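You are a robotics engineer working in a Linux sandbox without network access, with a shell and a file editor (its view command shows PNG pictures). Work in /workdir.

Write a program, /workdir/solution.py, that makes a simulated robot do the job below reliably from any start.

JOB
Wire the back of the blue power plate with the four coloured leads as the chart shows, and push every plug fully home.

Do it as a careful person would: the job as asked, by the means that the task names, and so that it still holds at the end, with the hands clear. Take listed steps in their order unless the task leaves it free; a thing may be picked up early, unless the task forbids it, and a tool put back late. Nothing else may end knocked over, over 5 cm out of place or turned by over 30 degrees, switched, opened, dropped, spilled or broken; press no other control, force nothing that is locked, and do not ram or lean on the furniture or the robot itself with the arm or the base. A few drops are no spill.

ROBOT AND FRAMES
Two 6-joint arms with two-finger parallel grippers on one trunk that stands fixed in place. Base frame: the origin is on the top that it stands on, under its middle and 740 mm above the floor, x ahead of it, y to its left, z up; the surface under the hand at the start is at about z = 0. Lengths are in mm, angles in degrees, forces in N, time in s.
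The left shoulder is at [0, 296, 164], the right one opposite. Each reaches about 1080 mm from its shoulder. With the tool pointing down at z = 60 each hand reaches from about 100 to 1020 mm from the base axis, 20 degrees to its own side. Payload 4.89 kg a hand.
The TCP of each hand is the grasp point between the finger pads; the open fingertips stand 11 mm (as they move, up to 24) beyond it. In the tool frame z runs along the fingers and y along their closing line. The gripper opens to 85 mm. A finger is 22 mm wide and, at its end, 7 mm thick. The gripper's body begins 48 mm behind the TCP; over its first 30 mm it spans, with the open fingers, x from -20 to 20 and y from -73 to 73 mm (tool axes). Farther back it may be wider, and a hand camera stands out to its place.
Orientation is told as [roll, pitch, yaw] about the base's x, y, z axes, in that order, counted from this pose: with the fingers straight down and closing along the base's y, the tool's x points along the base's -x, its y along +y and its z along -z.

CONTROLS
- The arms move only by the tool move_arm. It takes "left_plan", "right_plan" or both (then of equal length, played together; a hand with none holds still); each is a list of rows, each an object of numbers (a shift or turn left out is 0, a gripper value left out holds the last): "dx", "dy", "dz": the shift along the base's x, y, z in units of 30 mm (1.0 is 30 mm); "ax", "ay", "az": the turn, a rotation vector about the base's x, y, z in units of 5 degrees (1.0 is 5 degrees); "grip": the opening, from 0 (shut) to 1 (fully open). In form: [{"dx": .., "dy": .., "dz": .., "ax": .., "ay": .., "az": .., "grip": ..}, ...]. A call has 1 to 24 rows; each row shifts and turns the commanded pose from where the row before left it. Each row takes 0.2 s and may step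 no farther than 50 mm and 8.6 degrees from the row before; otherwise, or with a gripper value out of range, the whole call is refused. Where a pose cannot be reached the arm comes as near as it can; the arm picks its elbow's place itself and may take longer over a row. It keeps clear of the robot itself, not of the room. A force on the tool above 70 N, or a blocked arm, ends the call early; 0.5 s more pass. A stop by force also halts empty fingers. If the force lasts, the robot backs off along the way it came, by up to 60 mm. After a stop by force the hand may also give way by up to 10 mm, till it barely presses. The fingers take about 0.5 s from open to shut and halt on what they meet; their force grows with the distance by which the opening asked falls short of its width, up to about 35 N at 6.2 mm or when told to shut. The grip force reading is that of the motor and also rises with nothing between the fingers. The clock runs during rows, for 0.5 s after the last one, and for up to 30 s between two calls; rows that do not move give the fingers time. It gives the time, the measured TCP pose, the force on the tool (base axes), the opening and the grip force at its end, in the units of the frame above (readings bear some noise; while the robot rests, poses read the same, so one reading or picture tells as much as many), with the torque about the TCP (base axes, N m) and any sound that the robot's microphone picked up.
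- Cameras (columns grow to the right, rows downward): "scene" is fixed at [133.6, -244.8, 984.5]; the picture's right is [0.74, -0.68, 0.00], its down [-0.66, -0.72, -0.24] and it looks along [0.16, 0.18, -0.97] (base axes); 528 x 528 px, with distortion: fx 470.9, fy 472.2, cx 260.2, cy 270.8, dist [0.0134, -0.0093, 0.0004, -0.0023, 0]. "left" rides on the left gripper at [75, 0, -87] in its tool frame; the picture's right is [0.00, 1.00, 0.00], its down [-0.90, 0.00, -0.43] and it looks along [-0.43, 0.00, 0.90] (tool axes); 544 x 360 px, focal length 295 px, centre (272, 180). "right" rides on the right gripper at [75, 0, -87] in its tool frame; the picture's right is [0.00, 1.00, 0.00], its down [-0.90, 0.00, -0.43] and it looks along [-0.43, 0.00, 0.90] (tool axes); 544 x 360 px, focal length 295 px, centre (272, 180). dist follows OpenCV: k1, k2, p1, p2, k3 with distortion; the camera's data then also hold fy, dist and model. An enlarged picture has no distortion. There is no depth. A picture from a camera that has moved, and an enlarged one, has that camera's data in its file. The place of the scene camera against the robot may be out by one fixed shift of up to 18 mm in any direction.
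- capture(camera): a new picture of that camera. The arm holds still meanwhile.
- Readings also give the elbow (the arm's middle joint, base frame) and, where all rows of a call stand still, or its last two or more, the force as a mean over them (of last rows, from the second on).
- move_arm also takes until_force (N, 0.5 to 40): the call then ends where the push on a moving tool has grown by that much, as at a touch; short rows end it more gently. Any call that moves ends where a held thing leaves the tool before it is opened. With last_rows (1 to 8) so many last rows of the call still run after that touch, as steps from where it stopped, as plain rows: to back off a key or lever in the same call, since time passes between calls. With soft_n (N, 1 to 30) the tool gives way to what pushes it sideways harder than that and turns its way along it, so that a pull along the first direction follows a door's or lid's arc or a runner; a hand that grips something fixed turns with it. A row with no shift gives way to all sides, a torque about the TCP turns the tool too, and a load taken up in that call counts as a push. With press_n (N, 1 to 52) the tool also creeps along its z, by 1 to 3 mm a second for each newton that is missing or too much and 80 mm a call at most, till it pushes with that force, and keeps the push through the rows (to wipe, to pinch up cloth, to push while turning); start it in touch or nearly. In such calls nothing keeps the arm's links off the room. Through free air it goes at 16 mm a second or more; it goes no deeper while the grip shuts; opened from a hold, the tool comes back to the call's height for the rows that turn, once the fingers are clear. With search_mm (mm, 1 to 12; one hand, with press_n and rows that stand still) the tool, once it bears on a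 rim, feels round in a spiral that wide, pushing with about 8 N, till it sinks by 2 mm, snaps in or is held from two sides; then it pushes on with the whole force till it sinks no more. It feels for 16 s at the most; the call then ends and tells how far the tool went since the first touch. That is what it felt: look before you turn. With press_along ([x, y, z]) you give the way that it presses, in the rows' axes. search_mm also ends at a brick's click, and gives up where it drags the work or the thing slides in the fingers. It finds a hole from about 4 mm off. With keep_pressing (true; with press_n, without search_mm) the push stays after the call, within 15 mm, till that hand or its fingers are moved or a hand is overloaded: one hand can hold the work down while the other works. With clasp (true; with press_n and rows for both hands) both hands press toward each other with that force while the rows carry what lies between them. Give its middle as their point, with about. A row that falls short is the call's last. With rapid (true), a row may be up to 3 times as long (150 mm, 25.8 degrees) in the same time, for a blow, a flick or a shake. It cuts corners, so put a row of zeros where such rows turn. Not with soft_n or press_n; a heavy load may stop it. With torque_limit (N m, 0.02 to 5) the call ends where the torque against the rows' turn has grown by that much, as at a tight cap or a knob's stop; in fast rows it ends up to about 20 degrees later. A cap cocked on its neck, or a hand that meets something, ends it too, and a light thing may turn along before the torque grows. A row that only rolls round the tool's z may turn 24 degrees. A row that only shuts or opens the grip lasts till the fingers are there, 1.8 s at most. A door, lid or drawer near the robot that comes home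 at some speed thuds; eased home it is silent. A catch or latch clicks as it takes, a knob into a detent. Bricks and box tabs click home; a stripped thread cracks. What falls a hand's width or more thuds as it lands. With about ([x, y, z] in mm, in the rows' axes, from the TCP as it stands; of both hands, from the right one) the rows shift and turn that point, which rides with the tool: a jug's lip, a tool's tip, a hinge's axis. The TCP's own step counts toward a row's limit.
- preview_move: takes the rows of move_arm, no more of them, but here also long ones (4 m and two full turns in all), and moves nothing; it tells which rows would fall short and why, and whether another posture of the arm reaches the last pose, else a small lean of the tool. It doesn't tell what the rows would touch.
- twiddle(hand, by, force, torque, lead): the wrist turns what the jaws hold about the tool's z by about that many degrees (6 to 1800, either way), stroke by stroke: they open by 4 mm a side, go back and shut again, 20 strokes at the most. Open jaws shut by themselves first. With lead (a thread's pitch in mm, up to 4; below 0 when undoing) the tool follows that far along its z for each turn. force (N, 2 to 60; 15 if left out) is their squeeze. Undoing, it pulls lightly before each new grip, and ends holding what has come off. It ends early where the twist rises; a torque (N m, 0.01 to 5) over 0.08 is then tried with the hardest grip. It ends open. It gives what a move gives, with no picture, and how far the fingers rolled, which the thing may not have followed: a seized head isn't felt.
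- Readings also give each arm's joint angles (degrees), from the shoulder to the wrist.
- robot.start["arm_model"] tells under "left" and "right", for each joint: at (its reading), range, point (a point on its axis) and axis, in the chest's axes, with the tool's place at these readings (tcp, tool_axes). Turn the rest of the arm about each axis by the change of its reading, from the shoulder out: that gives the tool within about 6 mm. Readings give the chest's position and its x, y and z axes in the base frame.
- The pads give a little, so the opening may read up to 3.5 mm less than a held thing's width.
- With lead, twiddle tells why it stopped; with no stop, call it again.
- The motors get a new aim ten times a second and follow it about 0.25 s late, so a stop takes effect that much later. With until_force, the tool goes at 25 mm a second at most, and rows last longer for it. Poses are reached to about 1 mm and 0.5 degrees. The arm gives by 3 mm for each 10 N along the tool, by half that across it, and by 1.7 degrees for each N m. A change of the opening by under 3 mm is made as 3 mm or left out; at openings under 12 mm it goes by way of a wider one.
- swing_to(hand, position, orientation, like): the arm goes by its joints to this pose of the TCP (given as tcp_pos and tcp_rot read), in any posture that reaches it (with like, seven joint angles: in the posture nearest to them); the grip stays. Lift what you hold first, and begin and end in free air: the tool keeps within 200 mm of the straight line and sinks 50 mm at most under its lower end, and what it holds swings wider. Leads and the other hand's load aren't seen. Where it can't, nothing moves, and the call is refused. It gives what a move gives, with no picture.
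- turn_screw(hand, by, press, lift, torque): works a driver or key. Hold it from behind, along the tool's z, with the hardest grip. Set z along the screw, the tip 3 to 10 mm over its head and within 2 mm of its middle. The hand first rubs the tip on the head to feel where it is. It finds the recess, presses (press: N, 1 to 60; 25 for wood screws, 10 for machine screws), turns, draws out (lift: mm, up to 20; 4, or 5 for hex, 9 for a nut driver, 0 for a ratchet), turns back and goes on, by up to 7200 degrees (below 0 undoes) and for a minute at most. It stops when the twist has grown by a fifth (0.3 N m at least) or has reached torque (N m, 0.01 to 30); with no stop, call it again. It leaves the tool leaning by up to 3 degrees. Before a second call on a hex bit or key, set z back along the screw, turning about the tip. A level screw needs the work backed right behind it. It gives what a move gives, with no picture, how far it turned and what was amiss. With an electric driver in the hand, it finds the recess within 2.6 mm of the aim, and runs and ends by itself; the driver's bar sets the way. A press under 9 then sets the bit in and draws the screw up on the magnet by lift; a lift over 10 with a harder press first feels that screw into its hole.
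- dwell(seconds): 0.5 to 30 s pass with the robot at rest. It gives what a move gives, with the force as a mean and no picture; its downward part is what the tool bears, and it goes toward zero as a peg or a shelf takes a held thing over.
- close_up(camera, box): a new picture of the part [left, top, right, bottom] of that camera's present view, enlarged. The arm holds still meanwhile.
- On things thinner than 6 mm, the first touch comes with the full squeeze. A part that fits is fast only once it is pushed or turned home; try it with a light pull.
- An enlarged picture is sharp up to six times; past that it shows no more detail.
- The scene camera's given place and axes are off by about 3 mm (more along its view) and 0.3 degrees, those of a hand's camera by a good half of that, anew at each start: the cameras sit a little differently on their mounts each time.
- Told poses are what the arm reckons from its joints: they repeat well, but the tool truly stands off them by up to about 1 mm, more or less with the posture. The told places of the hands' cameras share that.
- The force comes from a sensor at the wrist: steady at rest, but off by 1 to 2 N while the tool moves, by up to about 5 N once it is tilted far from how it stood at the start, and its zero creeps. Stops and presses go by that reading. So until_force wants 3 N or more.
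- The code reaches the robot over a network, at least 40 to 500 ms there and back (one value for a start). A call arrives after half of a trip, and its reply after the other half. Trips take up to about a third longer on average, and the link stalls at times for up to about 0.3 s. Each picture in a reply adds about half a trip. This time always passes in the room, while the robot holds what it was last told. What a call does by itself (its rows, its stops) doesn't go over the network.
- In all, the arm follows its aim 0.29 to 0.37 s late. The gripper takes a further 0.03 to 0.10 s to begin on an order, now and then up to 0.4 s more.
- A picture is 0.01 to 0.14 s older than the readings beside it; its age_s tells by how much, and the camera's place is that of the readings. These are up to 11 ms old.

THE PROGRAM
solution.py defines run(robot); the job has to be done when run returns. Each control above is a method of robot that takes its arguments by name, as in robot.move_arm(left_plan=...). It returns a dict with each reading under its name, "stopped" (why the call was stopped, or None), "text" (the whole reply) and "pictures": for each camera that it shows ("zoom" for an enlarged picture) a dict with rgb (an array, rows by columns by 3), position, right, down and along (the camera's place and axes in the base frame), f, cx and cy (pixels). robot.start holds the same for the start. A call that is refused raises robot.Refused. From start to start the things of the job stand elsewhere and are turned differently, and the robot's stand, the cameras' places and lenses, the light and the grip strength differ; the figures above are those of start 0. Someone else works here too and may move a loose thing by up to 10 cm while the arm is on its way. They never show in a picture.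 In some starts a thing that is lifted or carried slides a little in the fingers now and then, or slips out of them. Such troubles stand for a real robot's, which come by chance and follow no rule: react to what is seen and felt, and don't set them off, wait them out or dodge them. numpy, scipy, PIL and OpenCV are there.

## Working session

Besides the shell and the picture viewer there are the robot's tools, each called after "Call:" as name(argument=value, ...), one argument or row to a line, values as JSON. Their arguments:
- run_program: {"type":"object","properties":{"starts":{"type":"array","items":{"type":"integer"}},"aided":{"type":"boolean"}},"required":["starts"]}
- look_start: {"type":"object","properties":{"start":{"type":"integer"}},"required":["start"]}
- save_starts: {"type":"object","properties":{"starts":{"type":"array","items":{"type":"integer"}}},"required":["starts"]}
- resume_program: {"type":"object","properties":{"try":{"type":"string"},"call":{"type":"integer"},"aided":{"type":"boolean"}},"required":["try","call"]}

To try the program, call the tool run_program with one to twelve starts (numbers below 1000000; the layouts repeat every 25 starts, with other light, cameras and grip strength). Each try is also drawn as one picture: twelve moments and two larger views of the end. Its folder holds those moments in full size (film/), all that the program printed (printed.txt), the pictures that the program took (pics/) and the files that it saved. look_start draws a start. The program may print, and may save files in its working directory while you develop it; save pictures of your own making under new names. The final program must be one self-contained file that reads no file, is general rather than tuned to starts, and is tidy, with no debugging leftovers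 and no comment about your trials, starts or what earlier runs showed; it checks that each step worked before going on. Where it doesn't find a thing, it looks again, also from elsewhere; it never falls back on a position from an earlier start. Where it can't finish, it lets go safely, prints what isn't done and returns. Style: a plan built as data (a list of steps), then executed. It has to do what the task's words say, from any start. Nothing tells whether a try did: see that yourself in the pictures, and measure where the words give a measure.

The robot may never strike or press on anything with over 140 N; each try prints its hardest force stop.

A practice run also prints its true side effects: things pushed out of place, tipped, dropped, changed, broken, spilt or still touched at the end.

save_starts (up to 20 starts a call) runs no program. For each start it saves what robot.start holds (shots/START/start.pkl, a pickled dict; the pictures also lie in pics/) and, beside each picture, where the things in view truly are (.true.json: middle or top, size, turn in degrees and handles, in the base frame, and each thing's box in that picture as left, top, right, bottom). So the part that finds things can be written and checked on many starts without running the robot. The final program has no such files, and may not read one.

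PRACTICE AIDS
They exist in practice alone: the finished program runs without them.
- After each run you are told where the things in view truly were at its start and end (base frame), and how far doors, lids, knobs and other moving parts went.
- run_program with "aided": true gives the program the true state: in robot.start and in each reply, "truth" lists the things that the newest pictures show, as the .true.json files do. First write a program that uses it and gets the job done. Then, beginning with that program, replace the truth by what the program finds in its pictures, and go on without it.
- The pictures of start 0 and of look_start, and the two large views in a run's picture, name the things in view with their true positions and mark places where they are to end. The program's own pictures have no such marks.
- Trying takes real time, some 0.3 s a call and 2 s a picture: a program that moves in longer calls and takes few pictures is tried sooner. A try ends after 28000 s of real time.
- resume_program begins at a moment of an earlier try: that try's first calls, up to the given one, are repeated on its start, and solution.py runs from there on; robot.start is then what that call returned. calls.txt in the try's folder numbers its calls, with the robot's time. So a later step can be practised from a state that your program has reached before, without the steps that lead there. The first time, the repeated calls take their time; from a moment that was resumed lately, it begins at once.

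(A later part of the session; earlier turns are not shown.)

View /workdir/v/sc0.png

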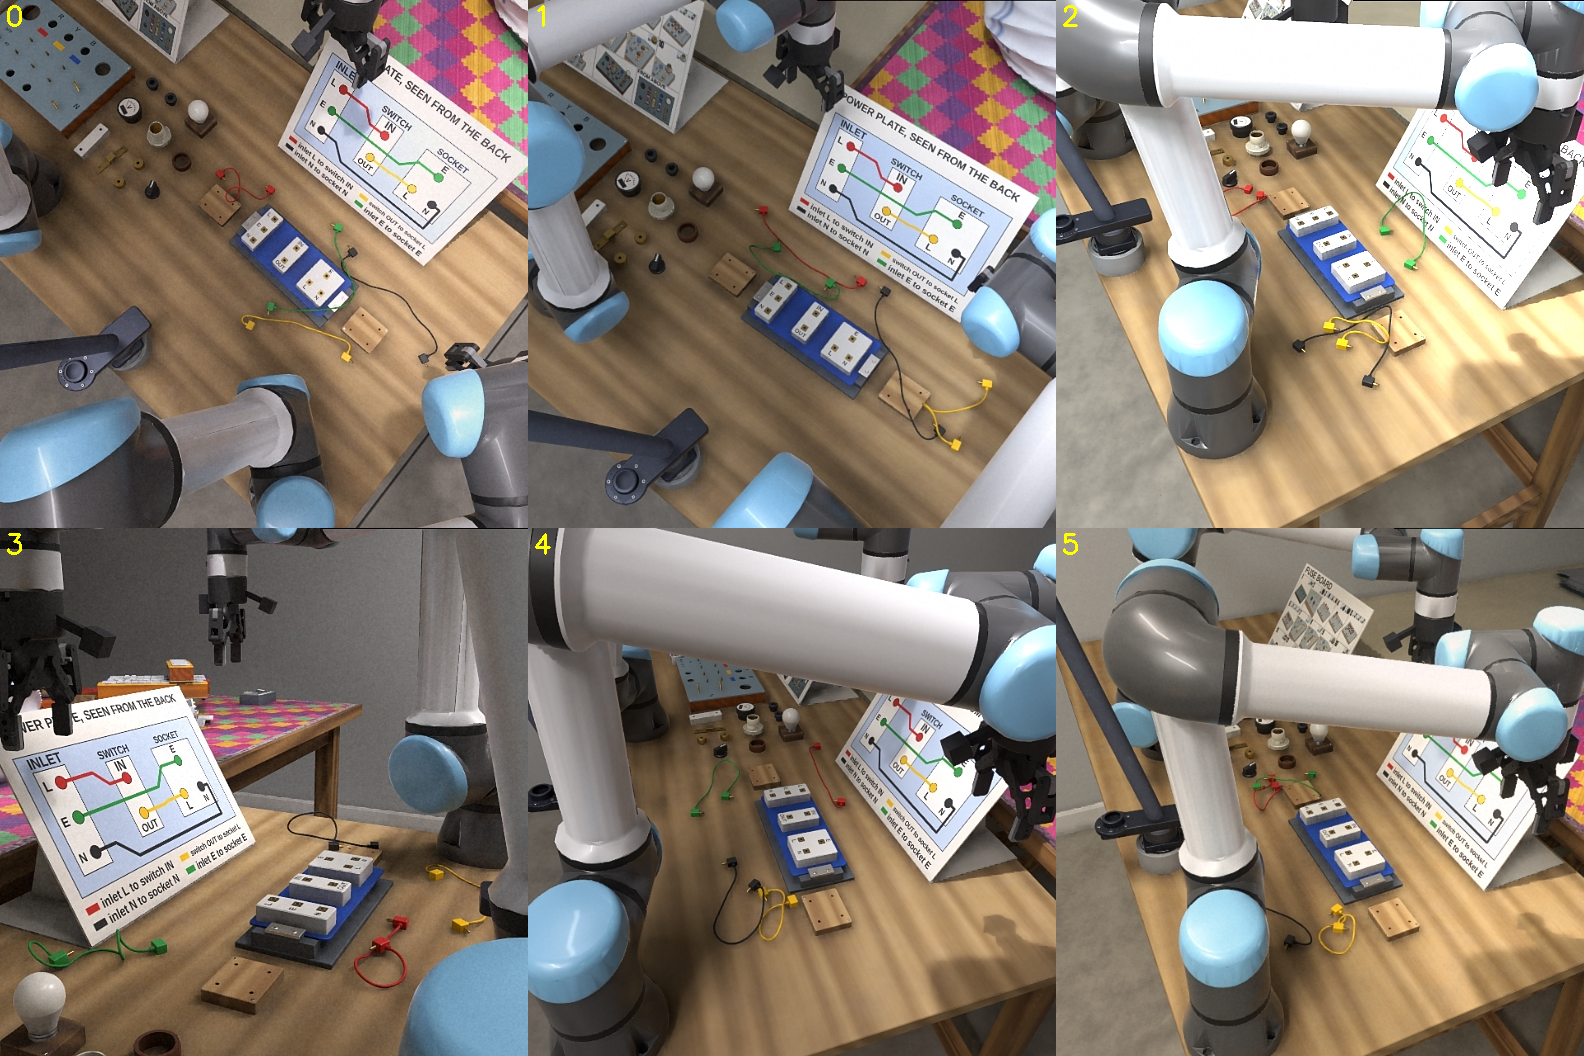

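View /workdir/v/sc1.png

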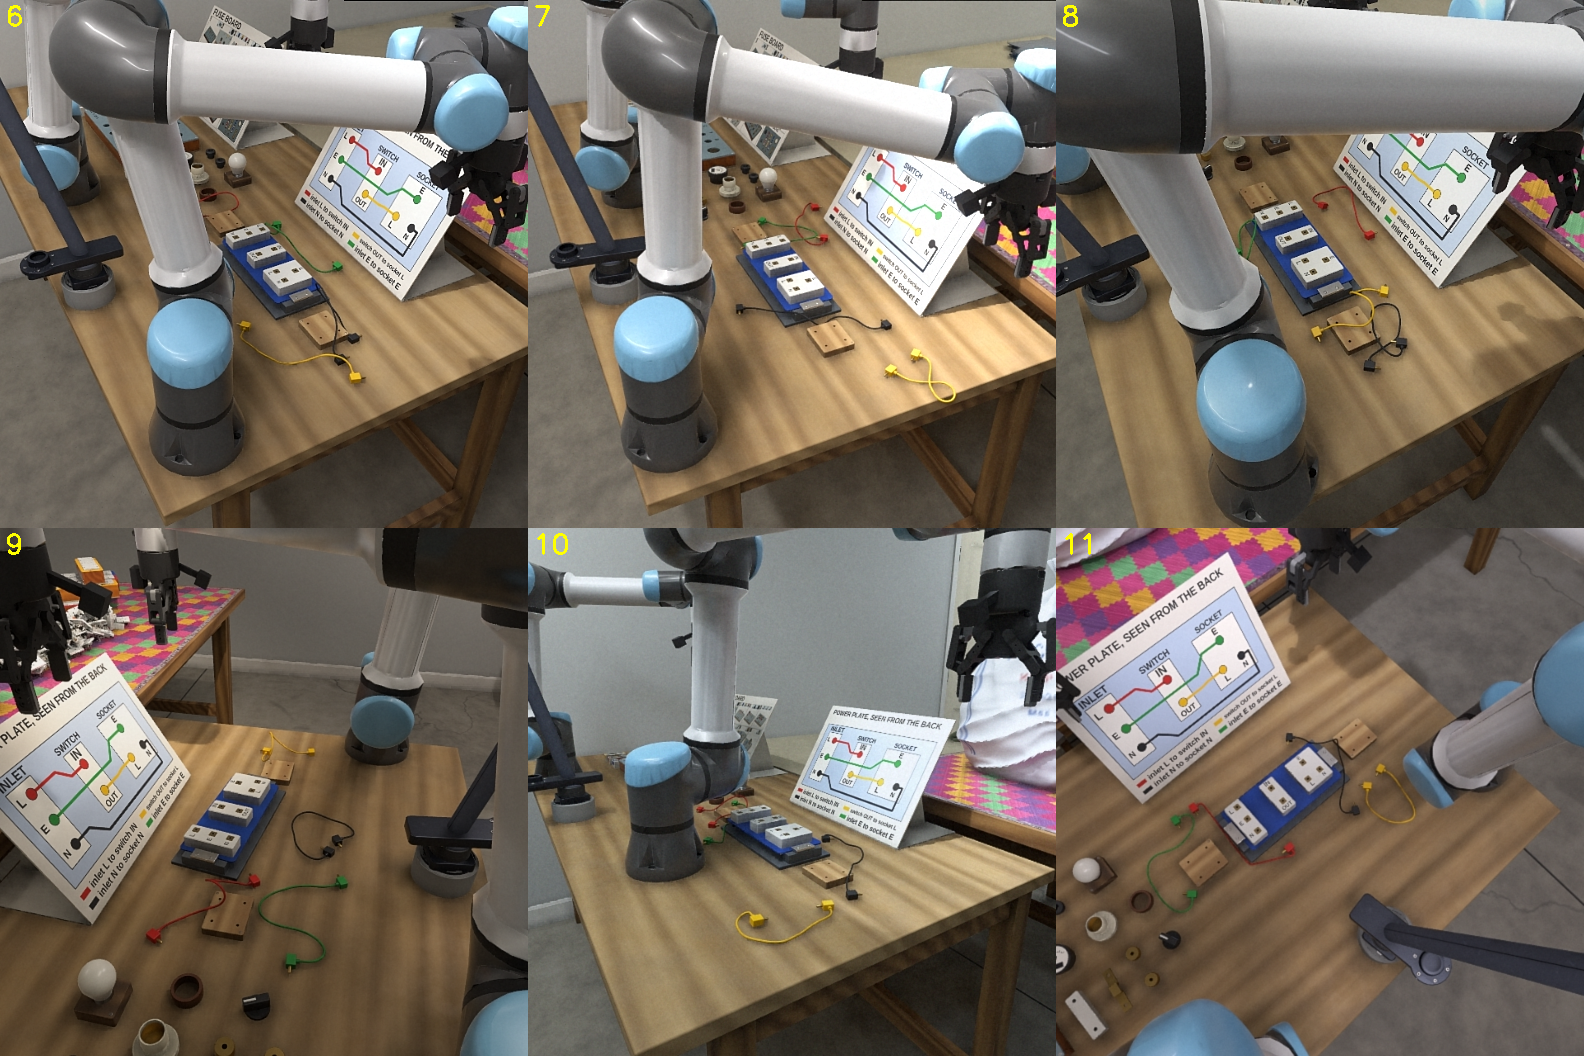

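View /workdir/v/sc2.png

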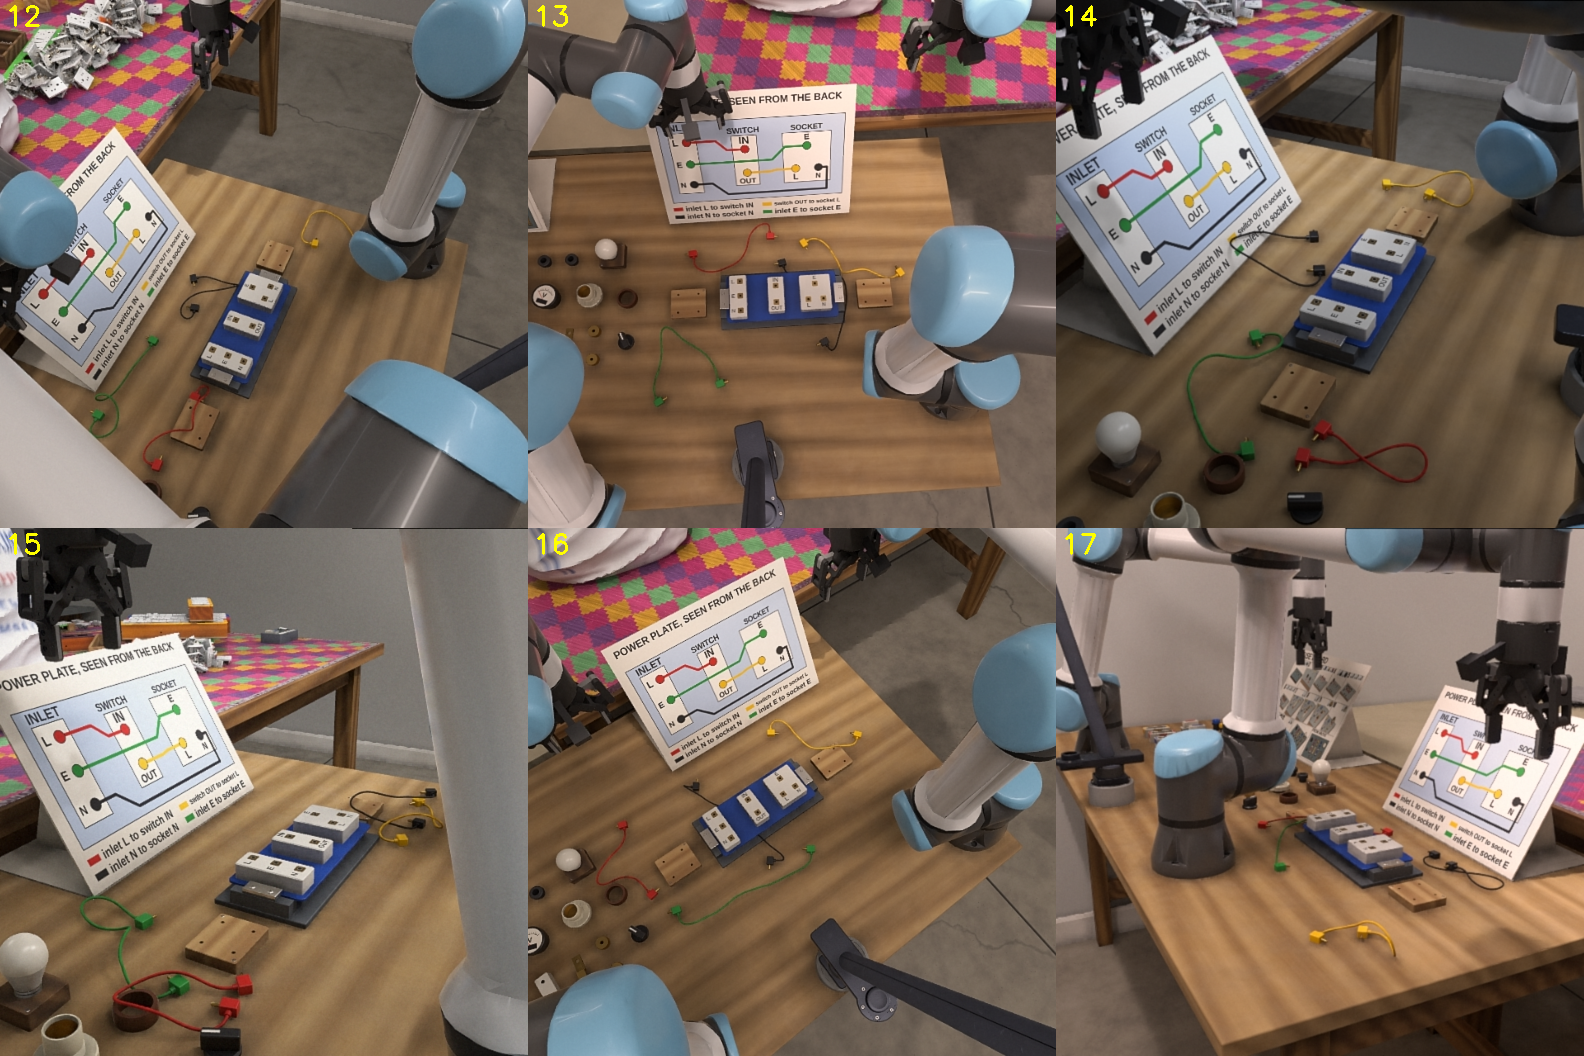

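View /workdir/v/sc3.png

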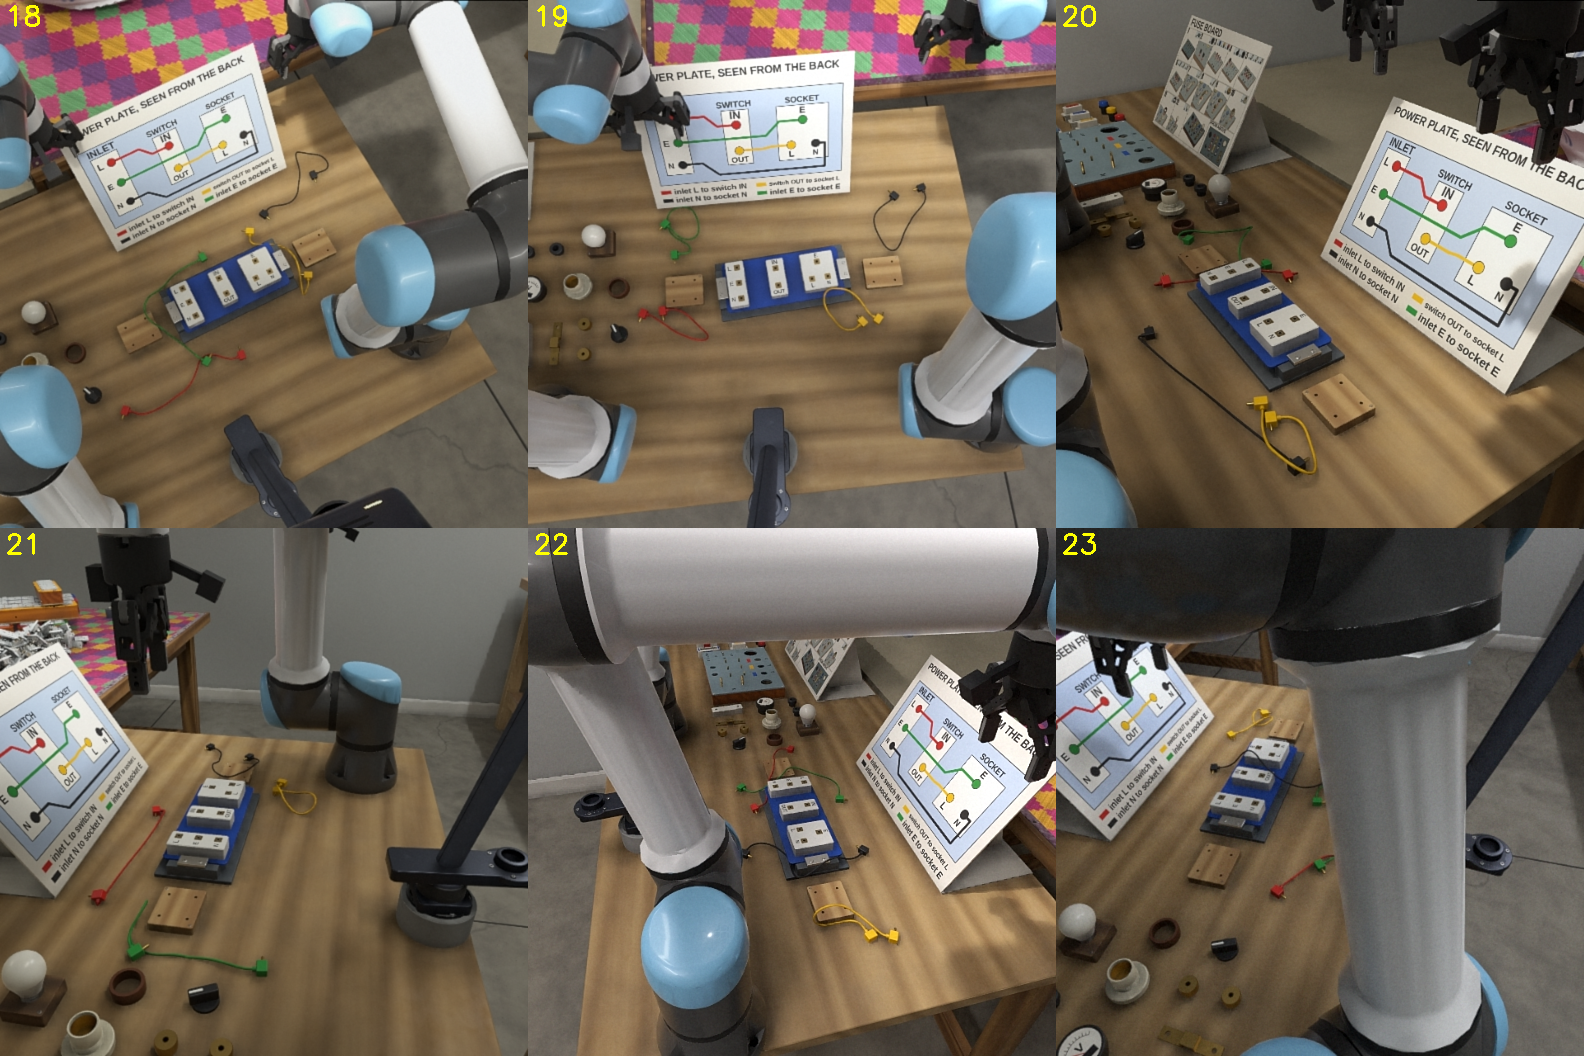

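```bash
cd /workdir; python3 -c "
import json,pickle
for i in range(25):
  seen={}
  for c in ['scene','left','right']:
    d=json.load(open(f'shots/{i}/pics/000_{c}.true.json'))
    for t in d['things']:
      seen[(t['name'],tuple(t['centre']))]=t
  print(i, [ (t['centre'][:2],t['yaw']) for t in seen.values() if 'plate' in t['name']], [ (t['centre'][:2],t['yaw']) for t in seen.values() if 'wiring chart' in t['name']])
  print('    ',' | '.join('%s %d,%d,%d y%d t%d'%(t['name'][0],*t['centre'],t['yaw'],t['tilt']) for k,t in sorted(seen.items()) if 'plug' in t['name']))
"
```

```text
0 [([371.0, -103.0], -87.0)] [([651.0, -77.0], -85.0)]
     b 429,-432,7 y162 t90 | b 484,-166,6 y1 t89 | g 269,-142,6 y120 t90 | g 498,-106,6 y-138 t90 | r 392,153,6 y3 t90 | r 449,59,6 y16 t90 | y 219,-138,6 y122 t90 | y 317,-323,6 y31 t90
1 [([349.0, 3.0], -80.0)] [([631.0, 48.0], -81.0)]
     b 383,-283,6 y-58 t91 | b 512,-25,6 y-166 t90 | g 426,193,7 y139 t90 | g 440,57,6 y-99 t90 | r 458,278,6 y88 t90 | r 493,23,6 y-30 t90 | y 389,-323,6 y-89 t90 | y 510,-285,6 y-39 t90
2 [([374.0, -183.0], -85.0)] []
     b 227,-350,6 y-161 t90 | b 301,-462,6 y-135 t90 | g 497,-250,6 y27 t90 | g 503,-140,6 y-101 t90 | r 301,105,6 y-23 t90 | r 311,67,6 y104 t90 | y 293,-331,6 y19 t90 | y 297,-375,6 y-144 t90
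3 [] [([567.0, -154.0], -100.0)]
     b 237,-385,6 y0 t90 | b 297,-363,6 y-70 t90 | g 435,43,6 y-159 t90 | g 524,106,9 y50 t100 | r 168,-103,6 y-98 t90 | r 181,-26,9 y-179 t91 | y 86,-113,6 y42 t90 | y 125,-286,6 y-23 t90
4 [([390.0, -91.0], -85.0)] [([658.0, -33.0], -82.0)]
     b 245,-139,6 y-111 t90 | b 279,-209,8 y157 t80 | g 194,21,6 y-82 t90 | g 261,65,6 y41 t90 | r 496,1,6 y-87 t90 | r 506,237,6 y173 t90 | y 297,-230,6 y31 t90 | y 342,-247,6 y-10 t90
5 [([343.0, -85.0], -82.0)] [([629.0, -46.0], -82.0)]
     b 178,-289,7 y-169 t87 | g 230,174,6 y70 t90 | g 355,190,7 y70 t90 | r 261,201,6 y-125 t90 | r 265,161,6 y-31 t90 | y 276,-282,6 y74 t90 | y 277,-240,6 y-139 t90
6 [([352.0, -97.0], -88.0)] [([635.0, -84.0], -89.0)]
     b 353,-382,6 y-89 t90 | b 404,-346,6 y-115 t90 | g 444,54,6 y-75 t90 | g 488,-141,7 y-173 t90 | y 231,-224,6 y-132 t90 | y 351,-433,7 y-108 t90
7 [([345.0, -67.0], -81.0)] [([631.0, -27.0], -81.0)]
     b 231,-140,6 y165 t90 | b 494,-254,6 y-39 t90 | g 351,187,6 y136 t90 | r 471,78,7 y31 t92 | r 502,219,7 y-57 t86 | y 450,-383,6 y29 t90 | y 511,-356,6 y-48 t90
8 [] [([621.0, -115.0], -98.0)]
     b 288,-374,6 y-157 t90 | b 354,-362,6 y-69 t90 | g 225,-21,7 y-179 t79 | r 458,3,8 y26 t60 | r 484,-127,7 y88 t90 | y 250,-274,7 y-166 t85 | y 410,-258,7 y-46 t90
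9 [([366.0, -108.0], -106.0)] [([610.0, -78.0], -100.0)]
     b 170,-68,6 y24 t90 | b 192,-44,6 y110 t90 | g 171,28,6 y-32 t90 | g 250,195,6 y3 t90 | r 317,35,6 y5 t90 | r 449,163,6 y21 t90 | y 215,-389,6 y4 t90 | y 325,-383,6 y-68 t90
10 [] []
     b 253,-741,7 y-114 t90 | b 394,-528,6 y24 t90 | g 174,-375,6 y-170 t88 | g 370,-175,6 y96 t90 | r 240,-292,6 y-147 t90 | r 267,-165,6 y170 t90 | y 83,-706,7 y-66 t86 | y 189,-736,6 y42 t90
11 [] [([615.0, -119.0], -97.0)]
     b 197,-167,6 y136 t90 | b 404,-202,6 y34 t90 | g 340,174,6 y139 t90 | g 462,85,6 y-137 t90 | r 250,-13,6 y115 t90 | r 451,43,7 y57 t91 | y 207,-266,6 y91 t90 | y 210,-220,6 y27 t90
12 [([336.0, -100.0], -92.0)] [([644.0, -87.0], -92.0)]
     b 462,-107,6 y75 t90 | b 489,-171,6 y34 t90 | g 508,-9,6 y-93 t90 | g 529,163,7 y-63 t87 | r 369,70,6 y-100 t90 | r 383,199,6 y68 t90 | y 271,-369,6 y-2 t90
13 [([316.0, -118.0], -100.0)] [([612.0, -125.0], -99.0)]
     b 201,-181,6 y-119 t90 | b 398,-131,7 y3 t90 | g 160,173,6 y18 t90 | g 167,43,6 y-163 t90 | r 464,62,6 y-4 t90 | r 466,-129,7 y-166 t88 | y 321,-389,6 y115 t90 | y 428,-197,6 y65 t90
14 [([314.0, -103.0], -99.0)] [([604.0, -140.0], -99.0)]
     b 397,-145,6 y108 t90 | b 427,-237,6 y25 t90 | g 377,190,6 y8 t90 | g 427,21,6 y35 t90 | r 306,149,6 y169 t90 | r 314,192,6 y-160 t90 | y 273,-406,7 y167 t90 | y 348,-420,6 y-164 t90
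15 [([357.0, -152.0], -89.0)] [([654.0, -158.0], -88.0)]
     b 267,-362,6 y-95 t90 | b 287,-496,6 y-62 t90 | g 361,136,6 y76 t90 | g 460,59,6 y-161 t90 | r 300,142,6 y103 t90 | r 303,102,6 y43 t90 | y 269,-295,6 y-152 t90 | y 291,-442,6 y-94 t90
16 [] [([643.0, -174.0], -92.0)]
     b 245,-10,7 y73 t87 | b 492,14,6 y63 t90 | g 220,-93,6 y166 t90 | g 284,203,6 y175 t90 | r 340,215,6 y-170 t90 | r 509,197,6 y158 t90 | y 373,-356,6 y-55 t90 | y 494,-204,6 y-54 t90
17 [] []
     b 456,-651,9 y41 t97 | b 464,-588,7 y9 t90 | g 191,-521,6 y87 t90 | g 398,-347,8 y44 t96 | r 244,-312,6 y-119 t90 | r 446,-452,8 y-70 t97 | y 135,-775,6 y-1 t90 | y 197,-790,6 y-113 t90
18 [] [([610.0, -179.0], -92.0)]
     b 428,-282,7 y-70 t90 | b 452,-425,7 y81 t90 | g 218,-17,7 y121 t92 | g 420,-116,6 y89 t90 | r 194,-81,6 y13 t90 | r 210,178,6 y52 t90 | y 267,-284,6 y147 t90 | y 416,-229,7 y-35 t90
19 [] [([613.0, 33.0], -86.0)]
     b 522,-276,6 y132 t90 | b 535,-336,6 y20 t90 | g 389,194,7 y112 t88 | g 460,220,8 y112 t85 | r 266,255,6 y-131 t90 | r 270,214,6 y178 t90 | y 245,-187,6 y129 t90 | y 250,-225,6 y157 t90
20 [] [([638.0, -49.0], -78.0)]
     b 181,42,6 y-89 t90 | b 298,-272,6 y109 t90 | g 300,290,6 y146 t90 | g 402,152,6 y161 t90 | r 230,165,11 y-82 t113 | r 423,93,7 y-101 t79 | y 282,-162,6 y-124 t90 | y 288,-200,6 y164 t90
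21 [([339.0, -194.0], -95.0)] [([627.0, -222.0], -94.0)]
     b 305,-480,6 y-34 t90 | b 400,-526,6 y116 t90 | g 233,99,6 y-176 t90 | g 392,88,9 y56 t99 | r 453,-242,6 y86 t90 | r 483,-8,9 y48 t72 | y 229,-372,6 y-112 t90 | y 235,-332,6 y-169 t90
22 [] [([596.0, -105.0], -93.0)]
     b 179,-115,6 y-141 t90 | b 399,-168,6 y-90 t90 | g 212,93,6 y-51 t90 | g 422,-13,6 y-97 t90 | r 228,10,7 y-176 t90 | r 377,219,6 y27 t90 | y 336,-354,6 y-50 t89 | y 368,-364,6 y-34 t90
23 [([347.0, -118.0], -85.0)] [([638.0, -107.0], -86.0)]
     b 455,-139,6 y23 t90 | g 160,31,6 y49 t90 | g 215,-119,6 y-71 t90 | r 205,102,6 y92 t90 | y 441,-377,7 y-176 t85 | y 475,-260,6 y54 t90
24 [([374.0, -146.0], -86.0)] [([662.0, -155.0], -85.0)]
     b 387,-422,6 y6 t90 | b 437,-398,6 y-35 t90 | g 292,133,6 y145 t90 | g 471,-70,6 y-40 t90 | r 246,-135,6 y-140 t90 | r 257,39,6 y45 t90 | y 291,-294,6 y-160 t90 | y 296,-335,6 y170 t90
```

```bash
cd /workdir; mkdir -p dev; cat > dev/base.py <<'EOF'
import numpy as np, cv2, pickle, json
from scipy.spatial.transform import Rotation as Rot
R0=np.diag([-1.,1.,-1.])
def rpy2R(r): return Rot.from_euler('xyz',r,degrees=True).as_matrix()@R0
def R2rpy(R): return Rot.from_matrix(R@R0.T).as_euler('xyz',degrees=True)
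class Bot:
    def __init__(s,robot):
        s.r=robot; s.st=dict(robot.start); s.n=0; s.log=[]
    def upd(s,o):
        s.st.update(o); return o
    def pose(s,h): return np.array(s.st[h+'_tcp_pos'],float), rpy2R(s.st[h+'_tcp_rot'])
    def go(s,h,p,R=None,grip=None,step=45,ang=8,**kw):
        p0,Rc=s.pose(h)
        if R is None: R=Rc
        d=np.array(p,float)-p0; w=np.degrees(Rot.from_matrix(R@Rc.T).as_rotvec())
        n=int(max(1,np.ceil(np.linalg.norm(d)/step),np.ceil(np.linalg.norm(w)/ang)))
        row=dict(zip(['dx','dy','dz','ax','ay','az'],[float(x) for x in [*(d/n/30),*(w/n/5)]]))
        if grip is not None: row['grip']=grip
        rows=[row]*n
        while rows:
            o=s.upd(s.r.move_arm(**{h+'_plan':rows[:24]},**kw)); rows=rows[24:]
            if o['stopped']: print('stopped',o['stopped']); break
        return o
    def save(s,name,o):
        pickle.dump(o,open(name+'.pkl','wb'))
EOF
cat > dev/e1.py <<'EOF'
def run(robot):
    b=Bot(robot)
    print(robot.start.get('truth'))
    o=b.go('left',[400,300,300])
    print(o['text']); print(o.keys(), o['pictures'].keys())
    # right camera straight down above plate
    R=rpy2R([0,25.5,0])
    def cam_at(h,c,R):
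        return b.go(h,np.array(c)-R@np.array([75,0,-87.]),R)
    o=cam_at('right',[371,-103,330],R); print(o['text'])
    o=robot.capture(camera='right'); b.save('a',o); print(o['text'],o.keys())
    for i,box in enumerate([[100,100,300,260],[250,100,450,260]]):
        o=robot.close_up(camera='right',box=box); b.save('b%d'%i,o); print(o['text'],{k:{a:(v if a!='rgb' else v.shape) for a,v in p.items()} for k,p in o['pictures'].items()})
    o=cam_at('right',[317,-323,170],R)
    o=robot.capture(camera='right'); b.save('c',o)
    o=robot.close_up(camera='right',box=[227,150,317,210]); b.save('d',o)
    o=robot.close_up(camera='right',box=[227,135,317,225]); b.save('e',o)
    o=robot.close_up(camera='scene',box=[300,300,388,388]); b.save('f',o)
    o=robot.close_up(camera='right',box=[0,0,544,360]); b.save('g',o)
EOF
cat dev/base.py dev/e1.py > solution.py
```

```text
(no output)
```

Call:
run_program(
  starts=[0],
  aided=true,
)

```text
start 0: the program ran to its end; ended at 11 s after 11 calls; force stops 0; side effects: none; picture: runs/003_start0/film.png
truly, at the start (base frame, mm): red lead middle [398.0, 97.0, 21.0]; red plug middle [449.0, 59.0, 6.0], turned 16.0 degrees; red plug middle [392.0, 153.0, 6.0], turned 3.0 degrees; green lead middle [390.0, -192.0, 19.0]; green plug middle [269.0, -142.0, 6.0], turned 120.0 degrees; green plug middle [498.0, -106.0, 6.0], turned -138.0 degrees; yellow lead middle [283.0, -207.0, 5.0]; yellow plug middle [317.0, -323.0, 6.0], turned 31.0 degrees; yellow plug middle [219.0, -138.0, 6.0], turned 122.0 degrees; black lead middle [469.0, -302.0, 3.0]; black plug middle [484.0, -166.0, 6.0], turned 1.0 degrees; black plug middle [429.0, -432.0, 7.0], turned 162.0 degrees; wiring chart middle [651.0,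 -77.0, 133.0], turned -85.0 degrees; clamped power plate middle [371.0, -103.0, 25.0], turned -87.0 degrees; light bulb middle [444.0, 284.0, 41.0], turned -84.0 degrees
truly, at the end (base frame, mm): red lead middle [398.0, 97.0, 21.0]; red plug middle [449.0, 59.0, 6.0], turned 16.0 degrees; red plug middle [392.0, 153.0, 6.0], turned 3.0 degrees; green lead middle [390.0, -192.0, 19.0]; green plug middle [269.0, -142.0, 6.0], turned 120.0 degrees; green plug middle [498.0, -106.0, 6.0], turned -138.0 degrees; yellow lead middle [283.0, -207.0, 5.0]; yellow plug middle [317.0, -323.0, 6.0], turned 31.0 degrees; yellow plug middle [219.0, -138.0, 6.0], turned 122.0 degrees; black lead middle [469.0, -302.0, 3.0]; black plug middle [484.0, -166.0, 6.0], turned 1.0 degrees; clamped power plate middle [371.0, -103.0, 25.0], turned -87.0 degrees; light bulb middle [444.0, 284.0, 41.0], turned -84.0 degrees; lamp holder middle [350.0, 320.0, 24.0], turned -84.0 degrees; cable bush middle [430.0, 373.0, 11.0], turned -84.0 degrees; shade ring middle [348.0, 239.0, 8.0], turned -84.0 degrees
ft_ft_torque: [0.07, -0.02, -0.01]
left_opening: 85.0
left_grasp_force: 0.1
left_joint angles: [-2.5, -21.9, 0.0, 114.4, 92.7, 89.8, -2.3]
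left_elbow: [-98.0, 406.0, 558.1]
right_tcp_pos: [385.2, -463.9, 253.1]
right_tcp_rot: [0.0, 0.1, 0.0]
right_ft_force: [0.2, 0.1, -0.3]
right_ft_torque: [-0.01, 0.04, 0.0]
right_opening: 85.0
right_grasp_force: 0.2
right_joint angles: [-31.8, -26.4, 0.0, 123.6, 97.1, 90.0, -31.8]
right_elbow: [-97.1, -314.1, 544.8]
left joints allow a turn about the tool's z of: [170.0, -170.0]
chest position: [0.0, 0.0, 164.0]
chest axes: [[1.0, 0.0001, 0.0], [-0.0001, 1.0, 0.0], [0.0, 0.0, 1.0]]
dict_keys(['stopped', 'text', 'clock', 'left_tcp_pos', 'left_tcp_rot', 'left_ft_force', 'left_ft_torque', 'left_opening', 'left_grasp_force', 'left_joint angles', 'left_elbow', 'right_tcp_pos', 'right_tcp_rot', 'right_ft_force', 'right_ft_torque', 'right_opening', 'right_grasp_force', 'right_joint angles', 'right_elbow', "left joints allow a turn about the tool's z of", 'chest position', 'chest axes', 'truth', 'pictures']) dict_keys([])
clock: 5.1
left_tcp_pos: [399.8, 299.4, 300.1]
left_tcp_rot: [0.0, -0.1, 0.2]
left_ft_force: [0.6, -0.4, -0.6]
left_ft_torque: [0.06, 0.07, -0.01]
left_opening: 85.0
left_grasp_force: 0.1
left_joint angles: [-2.3, -21.8, 0.0, 114.2, 92.6, 90.0, -2.1]
left_elbow: [-97.1, 407.0, 558.9]
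right_tcp_pos: [401.3, -102.4, 219.2]
right_tcp_rot: [-0.3, 25.3, 0.0]
right_ft_force: [0.1, -0.3, -0.2]
right_ft_torque: [0.05, -0.01, -0.01]
right_opening: 85.0
right_grasp_force: 0.1
right_joint angles: [21.5, 8.4, 0.0, 97.3, 81.9, 81.3, 19.6]
right_elbow: [115.0, -390.9, 584.9]
right joints allow a turn about the tool's z of: [150.0, -190.0]
chest position: [0.0, 0.0, 164.0]
chest axes: [[1.0, 0.0001, 0.0], [-0.0001, 1.0, 0.0], [0.0, 0.0, 1.0]]
taken dict_keys(['stopped', 'text', 'taken', 'truth', 'pictures'])
2.25 times; it has an f, cx and cy of its own {'zoom': {'position': array([ 371. , -102.6,  331. ]), 'right': array([-2.0e-04,  1.0e+00, -1.7e-03]), 'down': array([1.0e+00, 2.0e-04, 3.1e-03]), 'along': array([ 0.0031, -0.0017, -1.    ]), 'f': 664.1, 'cx': 434.0, 'cy': 180.0, 'age_s': 0.051, 'rgb': (360, 544, 3)}}
2.25 times; it has an f, cx and cy of its own {'zoom': {'position': array([ 371. , -102.7,  331. ]), 'right': array([-2.0e-04,  1.0e+00, -1.7e-03]), 'down': array([1.0e+00, 2.0e-04, 3.1e-03]), 'along': array([ 0.0031, -0.0017, -1.    ]), 'f': 664.1, 'cx': 96.5, 'cy': 180.0, 'age_s': 0.018, 'rgb': (360, 544, 3)}}
```

```bash
cd /workdir; ls -R runs/003_start0; cat runs/003_start0/calls.txt; head -c 2500 runs/003_start0/printed.txt; python3 -c "
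import pickle,numpy as np
from PIL import Image
ims=[]
for n in ['a','b0','b1','c','d','e','f','g']:
  o=pickle.load(open(f'runs/003_start0/{n}.pkl','rb'))
  for k,p in o['pictures'].items():
    print(n,k,p['rgb'].shape,p['f'],p['cx'],p['cy'],o['text'])
    if n!='f': ims.append(p['rgb'])
ims.append(ims[0]*0)
Image.fromarray(np.vstack([np.hstack(ims[:3]),np.hstack(ims[3:6])])).save('v/t.png')
"
```

```text
runs/003_start0:
a.pkl
b0.pkl
b1.pkl
c.pkl
calls.txt
d.pkl
e.pkl
f.pkl
film
film.png
g.pkl
pics
printed.txt
solution.py

runs/003_start0/film:
00_0s.png
01_0s.png
02_5s.png
03_5s.png
04_5s.png
05_5s.png
06_10s.png
07_10s.png
08_10s.png
09_10s.png
10_11s.png
11_11s.png

runs/003_start0/pics:
000_left.json
000_left.png
000_right.json
000_right.png
000_scene.json
000_scene.png
004_right.json
004_right.png
005_zoom.json
005_zoom.png
006_zoom.json
006_zoom.png
008_right.json
008_right.png
009_zoom.json
009_zoom.png
010_zoom.json
010_zoom.png
011_zoom.json
011_zoom.png
013_zoom.json
013_zoom.png
1 2.4 s move_arm
2 5.1 s move_arm
3 5.4 s capture
4 5.7 s close_up
5 6.1 s close_up
6 8.7 s move_arm
7 8.9 s capture
8 9.3 s close_up
9 9.7 s close_up
10 10.1 s close_up
11 10.5 s close_up
[{'name': 'red lead', 'centre': [398.0, 97.0, 21.0], 'corners': [[356.0, 90.0, 34.0], [436.0, 50.0, 6.0], [423.0, 145.0, 7.0], [403.0, 159.0, 6.0]], 'top_z': 50.0}, {'name': 'red plug', 'centre': [449.0, 59.0, 6.0], 'size': [12.0, 14.0, 28.0], 'yaw': 16.0, 'tilt': 90, 'foot_top_z': [0.0, 12.0]}, {'name': 'red plug', 'centre': [392.0, 153.0, 6.0], 'size': [12.0, 14.0, 28.0], 'yaw': 3.0, 'tilt': 90, 'foot_top_z': [0.0, 12.0]}, {'name': 'green lead', 'centre': [390.0, -192.0, 19.0], 'corners': [[279.0, -148.0, 7.0], [359.0, -229.0, 35.0], [425.0, -231.0, 18.0], [490.0, -116.0, 6.0]], 'top_z': 35.0},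 {'name': 'green plug', 'centre': [269.0, -142.0, 6.0], 'size': [12.0, 14.0, 28.0], 'yaw': 120.0, 'tilt': 90, 'foot_top_z': [0.0, 13.0]}, {'name': 'green plug', 'centre': [498.0, -106.0, 6.0], 'size': [12.0, 14.0, 28.0], 'yaw': -138.0, 'tilt': 90, 'foot_top_z': [0.0, 12.0]}, {'name': 'yellow lead', 'centre': [283.0, -207.0, 5.0], 'corners': [[208.0, -123.0, 6.0], [326.0, -315.0, 6.0], [339.0, -303.0, 6.0], [217.0, -117.0, 9.0]], 'top_z': 9.0}, {'name': 'yellow plug', 'centre': [317.0, -323.0, 6.0], 'size': [12.0, 14.0, 28.0], 'yaw': 31.0, 'tilt': 90, 'foot_top_z': [0.0, 12.0]}, {'name': 'yellow plug', 'centre': [219.0, -138.0, 6.0], 'size': [12.0, 14.0, 28.0], 'yaw': 122.0, 'tilt': 90, 'foot_top_z': [0.0, 12.0]}, {'name': 'black lead', 'centre': [469.0, -302.0, 3.0], 'corners': [[441.0, -430.0, 7.0], [470.0, -429.0, 5.0], [472.0, -171.0, 7.0], [447.0, -174.0, 5.0]], 'top_z': 8.0}, {'name': 'black plug', 'centre': [484.0, -166.0, 6.0], 'size': [12.0, 14.0, 28.0], 'yaw': 1.0, 'tilt': 89, 'foot_top_z': [0.0, 13.0]}, {'name': 'black plug', 'centre': [429.0, -432.0, 7.0], 'size': [12.0, 14.0, 28.0], 'yaw': 162.0, 'tilt': 90, 'foot_top_z': [0.0, 13.0]}, {'name': 'wiring chart', 'centre': [651.0, -77.0, 133.0], 'size': [420.0, 193.0, 265.0], 'yaw': -85.0, 'tilt': 0, 'foot_top_z': [0.0, 265.0]}, {'name': 'clamped power plate', 'centre': [371.0, -103.0, 25.0], 'size': [270.0, 124.0, 50.0], 'yaw': -87.0, 'tilt': 0, 'foot_top_z': [0.0, 50.0]}, {'name': 'light bulb', 'centre': [444.0, 284.0, 41.0], 'size': [45.0, 45.0, 74.0], 'yaw': -84.0, 'tilt': 0, 'foot_top_z': [4.0, 78.0]}]
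clock: 2.4
left_tcp_pos: [399.4, 299.6, 299.9]
left_tcp_rot: [-0.2, -0.3, 0.1]
left_ft_force: [-0.1, -0.4, -0.5]
left_ft_torque: [0.07, -0.02, -0.01]
left_opening: 85.0
left_grasp_force: 0.1
left_joint angles: [-2.5, -21.9, 0.0, 114.4, 92.7, 89.8, -2.3]
left_elbow: [-98.0, 406.0, 558.1]
right_tcp_pos: [a right (360, 544, 3) 295.1 272.0 180.0 taken
b0 zoom (360, 544, 3) 664.1 434.0 180.0 2.25 times; it has an f, cx and cy of its own
b1 zoom (360, 544, 3) 664.1 96.5 180.0 2.25 times; it has an f, cx and cy of its own
c right (360, 544, 3) 295.1 272.0 180.0 taken
d zoom (360, 544, 3) 1770.9 272.0 180.0 6.00 times; it has an f, cx and cy of its own
e zoom (360, 544, 3) 1180.6 272.0 180.0 4.00 times; it has an f, cx and cy of its own
f zoom (528, 528, 3) 2822.9 -238.7 -173.4 5.99 times; it has an f, cx and cy of its own
g zoom (360, 544, 3) 295.1 272.0 180.0 1.00 times; it has an f, cx and cy of its own
```

View /workdir/v/t.png

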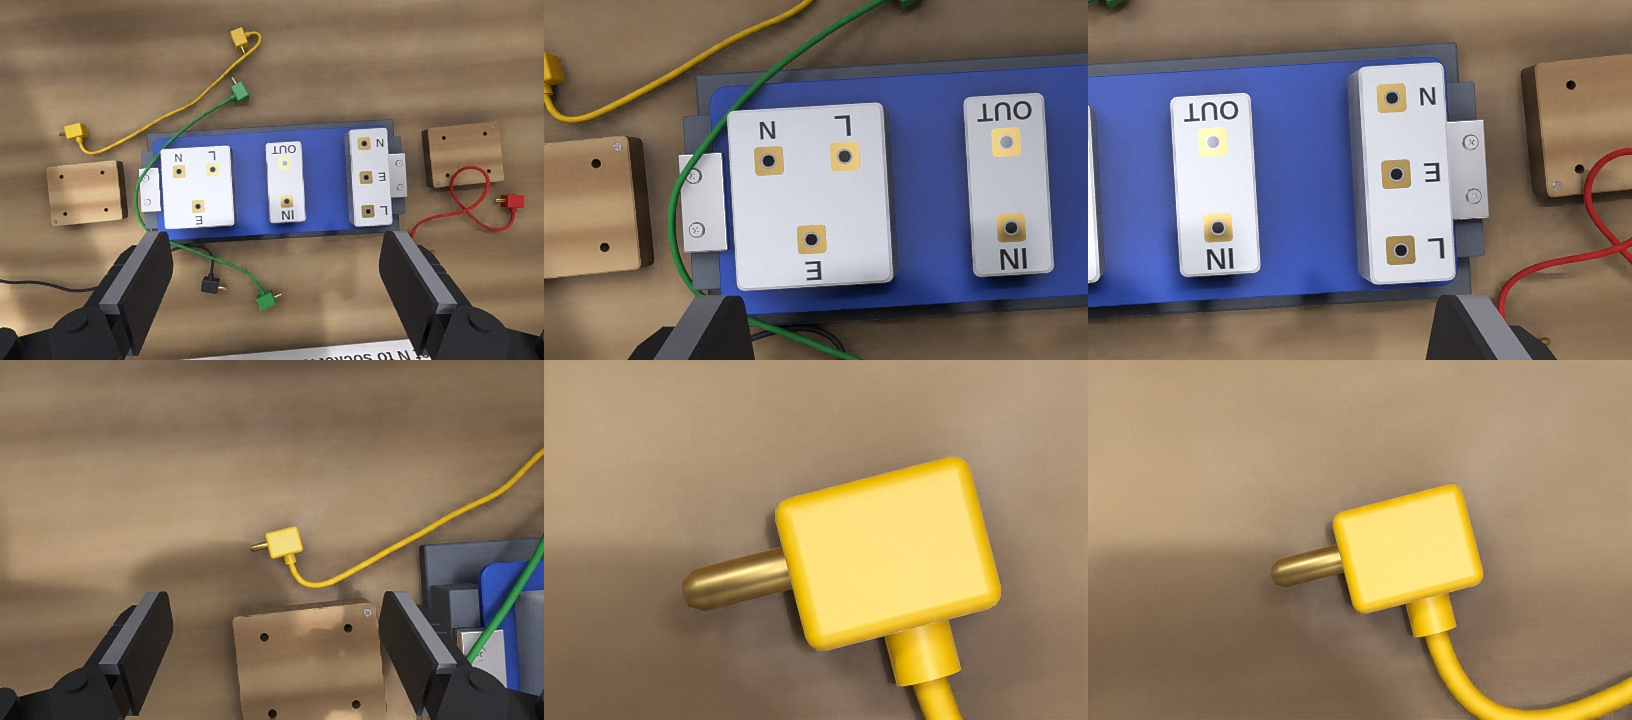

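```bash
cd /workdir; cat > dev/e2.py <<'EOF'
def look_R(along,xdir):
    z=np.array(along,float); z/=np.linalg.norm(z)
    x=np.array(xdir,float); x-=z*(x@z); x/=np.linalg.norm(x)
    return np.c_[x,np.cross(z,x),z]
def run(robot):
    b=Bot(robot)
    def still(h,n=3,**kw): return b.upd(robot.move_arm(**{h+'_plan':[dict(**kw) if kw else {'dx':0}]*n}))
    def rep(h,t=''): print(t,b.st['clock'],b.st[h+'_tcp_pos'],b.st[h+'_tcp_rot'],b.st[h+'_ft_force'],b.st[h+'_opening'],b.st[h+'_grasp_force'],b.st['stopped'])
    def cam_at(h,c,R):
        b.go(h,np.array(c)-R@np.array([75,0,-87.]),R); rep(h,'cam'); still(h); rep(h,'still')
    b.go('left',[400,300,300])
    # plate from several sides
    for i,(c,rpy) in enumerate([([371,-103,300],[0,25.5,0]),([220,-103,280],[0,-8,0]),([371,-330,260],[0,-20,90]),([371,-290,220],[0,25.5,0])]):
        cam_at('right',c,rpy2R(rpy))
        b.save('p%d'%i,robot.capture(camera='right'))
        for j,box in enumerate([[60,90,300,250],[250,90,490,250]] if i<2 else [[152,100,392,260]]):
            b.save('p%d_%d'%(i,j),robot.close_up(camera='right',box=box))
    # touch table
    b.go('right',[300,-420,150],rpy2R([0,0,0]),grip=14/85); still('right',5); rep('right')
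    b.go('right',[300,-420,35]); still('right'); rep('right')
    for k in range(3):
        b.upd(robot.move_arm(right_plan=[{'dx':0.3/30}])); rep('right','small step'); 
    still('right'); rep('right')
    b.upd(robot.move_arm(right_plan=[{'dz':-1/30}]*20,until_force=4)); rep('right','touch'); print(b.st['text'])
    still('right'); rep('right')
    b.upd(robot.move_arm(right_plan=[{'dz':5/30}])); rep('right','up5')
    b.go('right',[300,-420,150])
    # side view of the right gripper from left camera
    b.go('right',[330,-150,200],rpy2R([0,0,90]))
    Rl=rpy2R([0,-64.5,-90])
    b.go('left',[330,250,260],rpy2R([0,0,-90]))
    cam_at('left',[330,100,220],Rl)
    for g in [85,40,24,14,0]:
        still('right',5,grip=g/85); rep('right','g')
        o=robot.close_up(camera='left',box=[136,90,408,270]); o['st']=dict(b.st); b.save('g%d'%g,o)
    still('right',5,grip=24/85)
    o=robot.capture(camera='left'); o['st']=dict(b.st); b.save('gw',o)
    b.go('right',[330,-150,200],rpy2R([0,0,0])); still('right')
    o=robot.capture(camera='left'); o['st']=dict(b.st); b.save('hw',o)
    o=robot.close_up(camera='left',box=[136,70,408,250]); o['st']=dict(b.st); b.save('h',o)
    o=robot.close_up(camera='left',box=[227,190,317,250]); o['st']=dict(b.st); b.save('h2',o)
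    b.save('own',robot.capture(camera='right'))
EOF
cat dev/base.py dev/e2.py > solution.py
```

```text
(no output)
```

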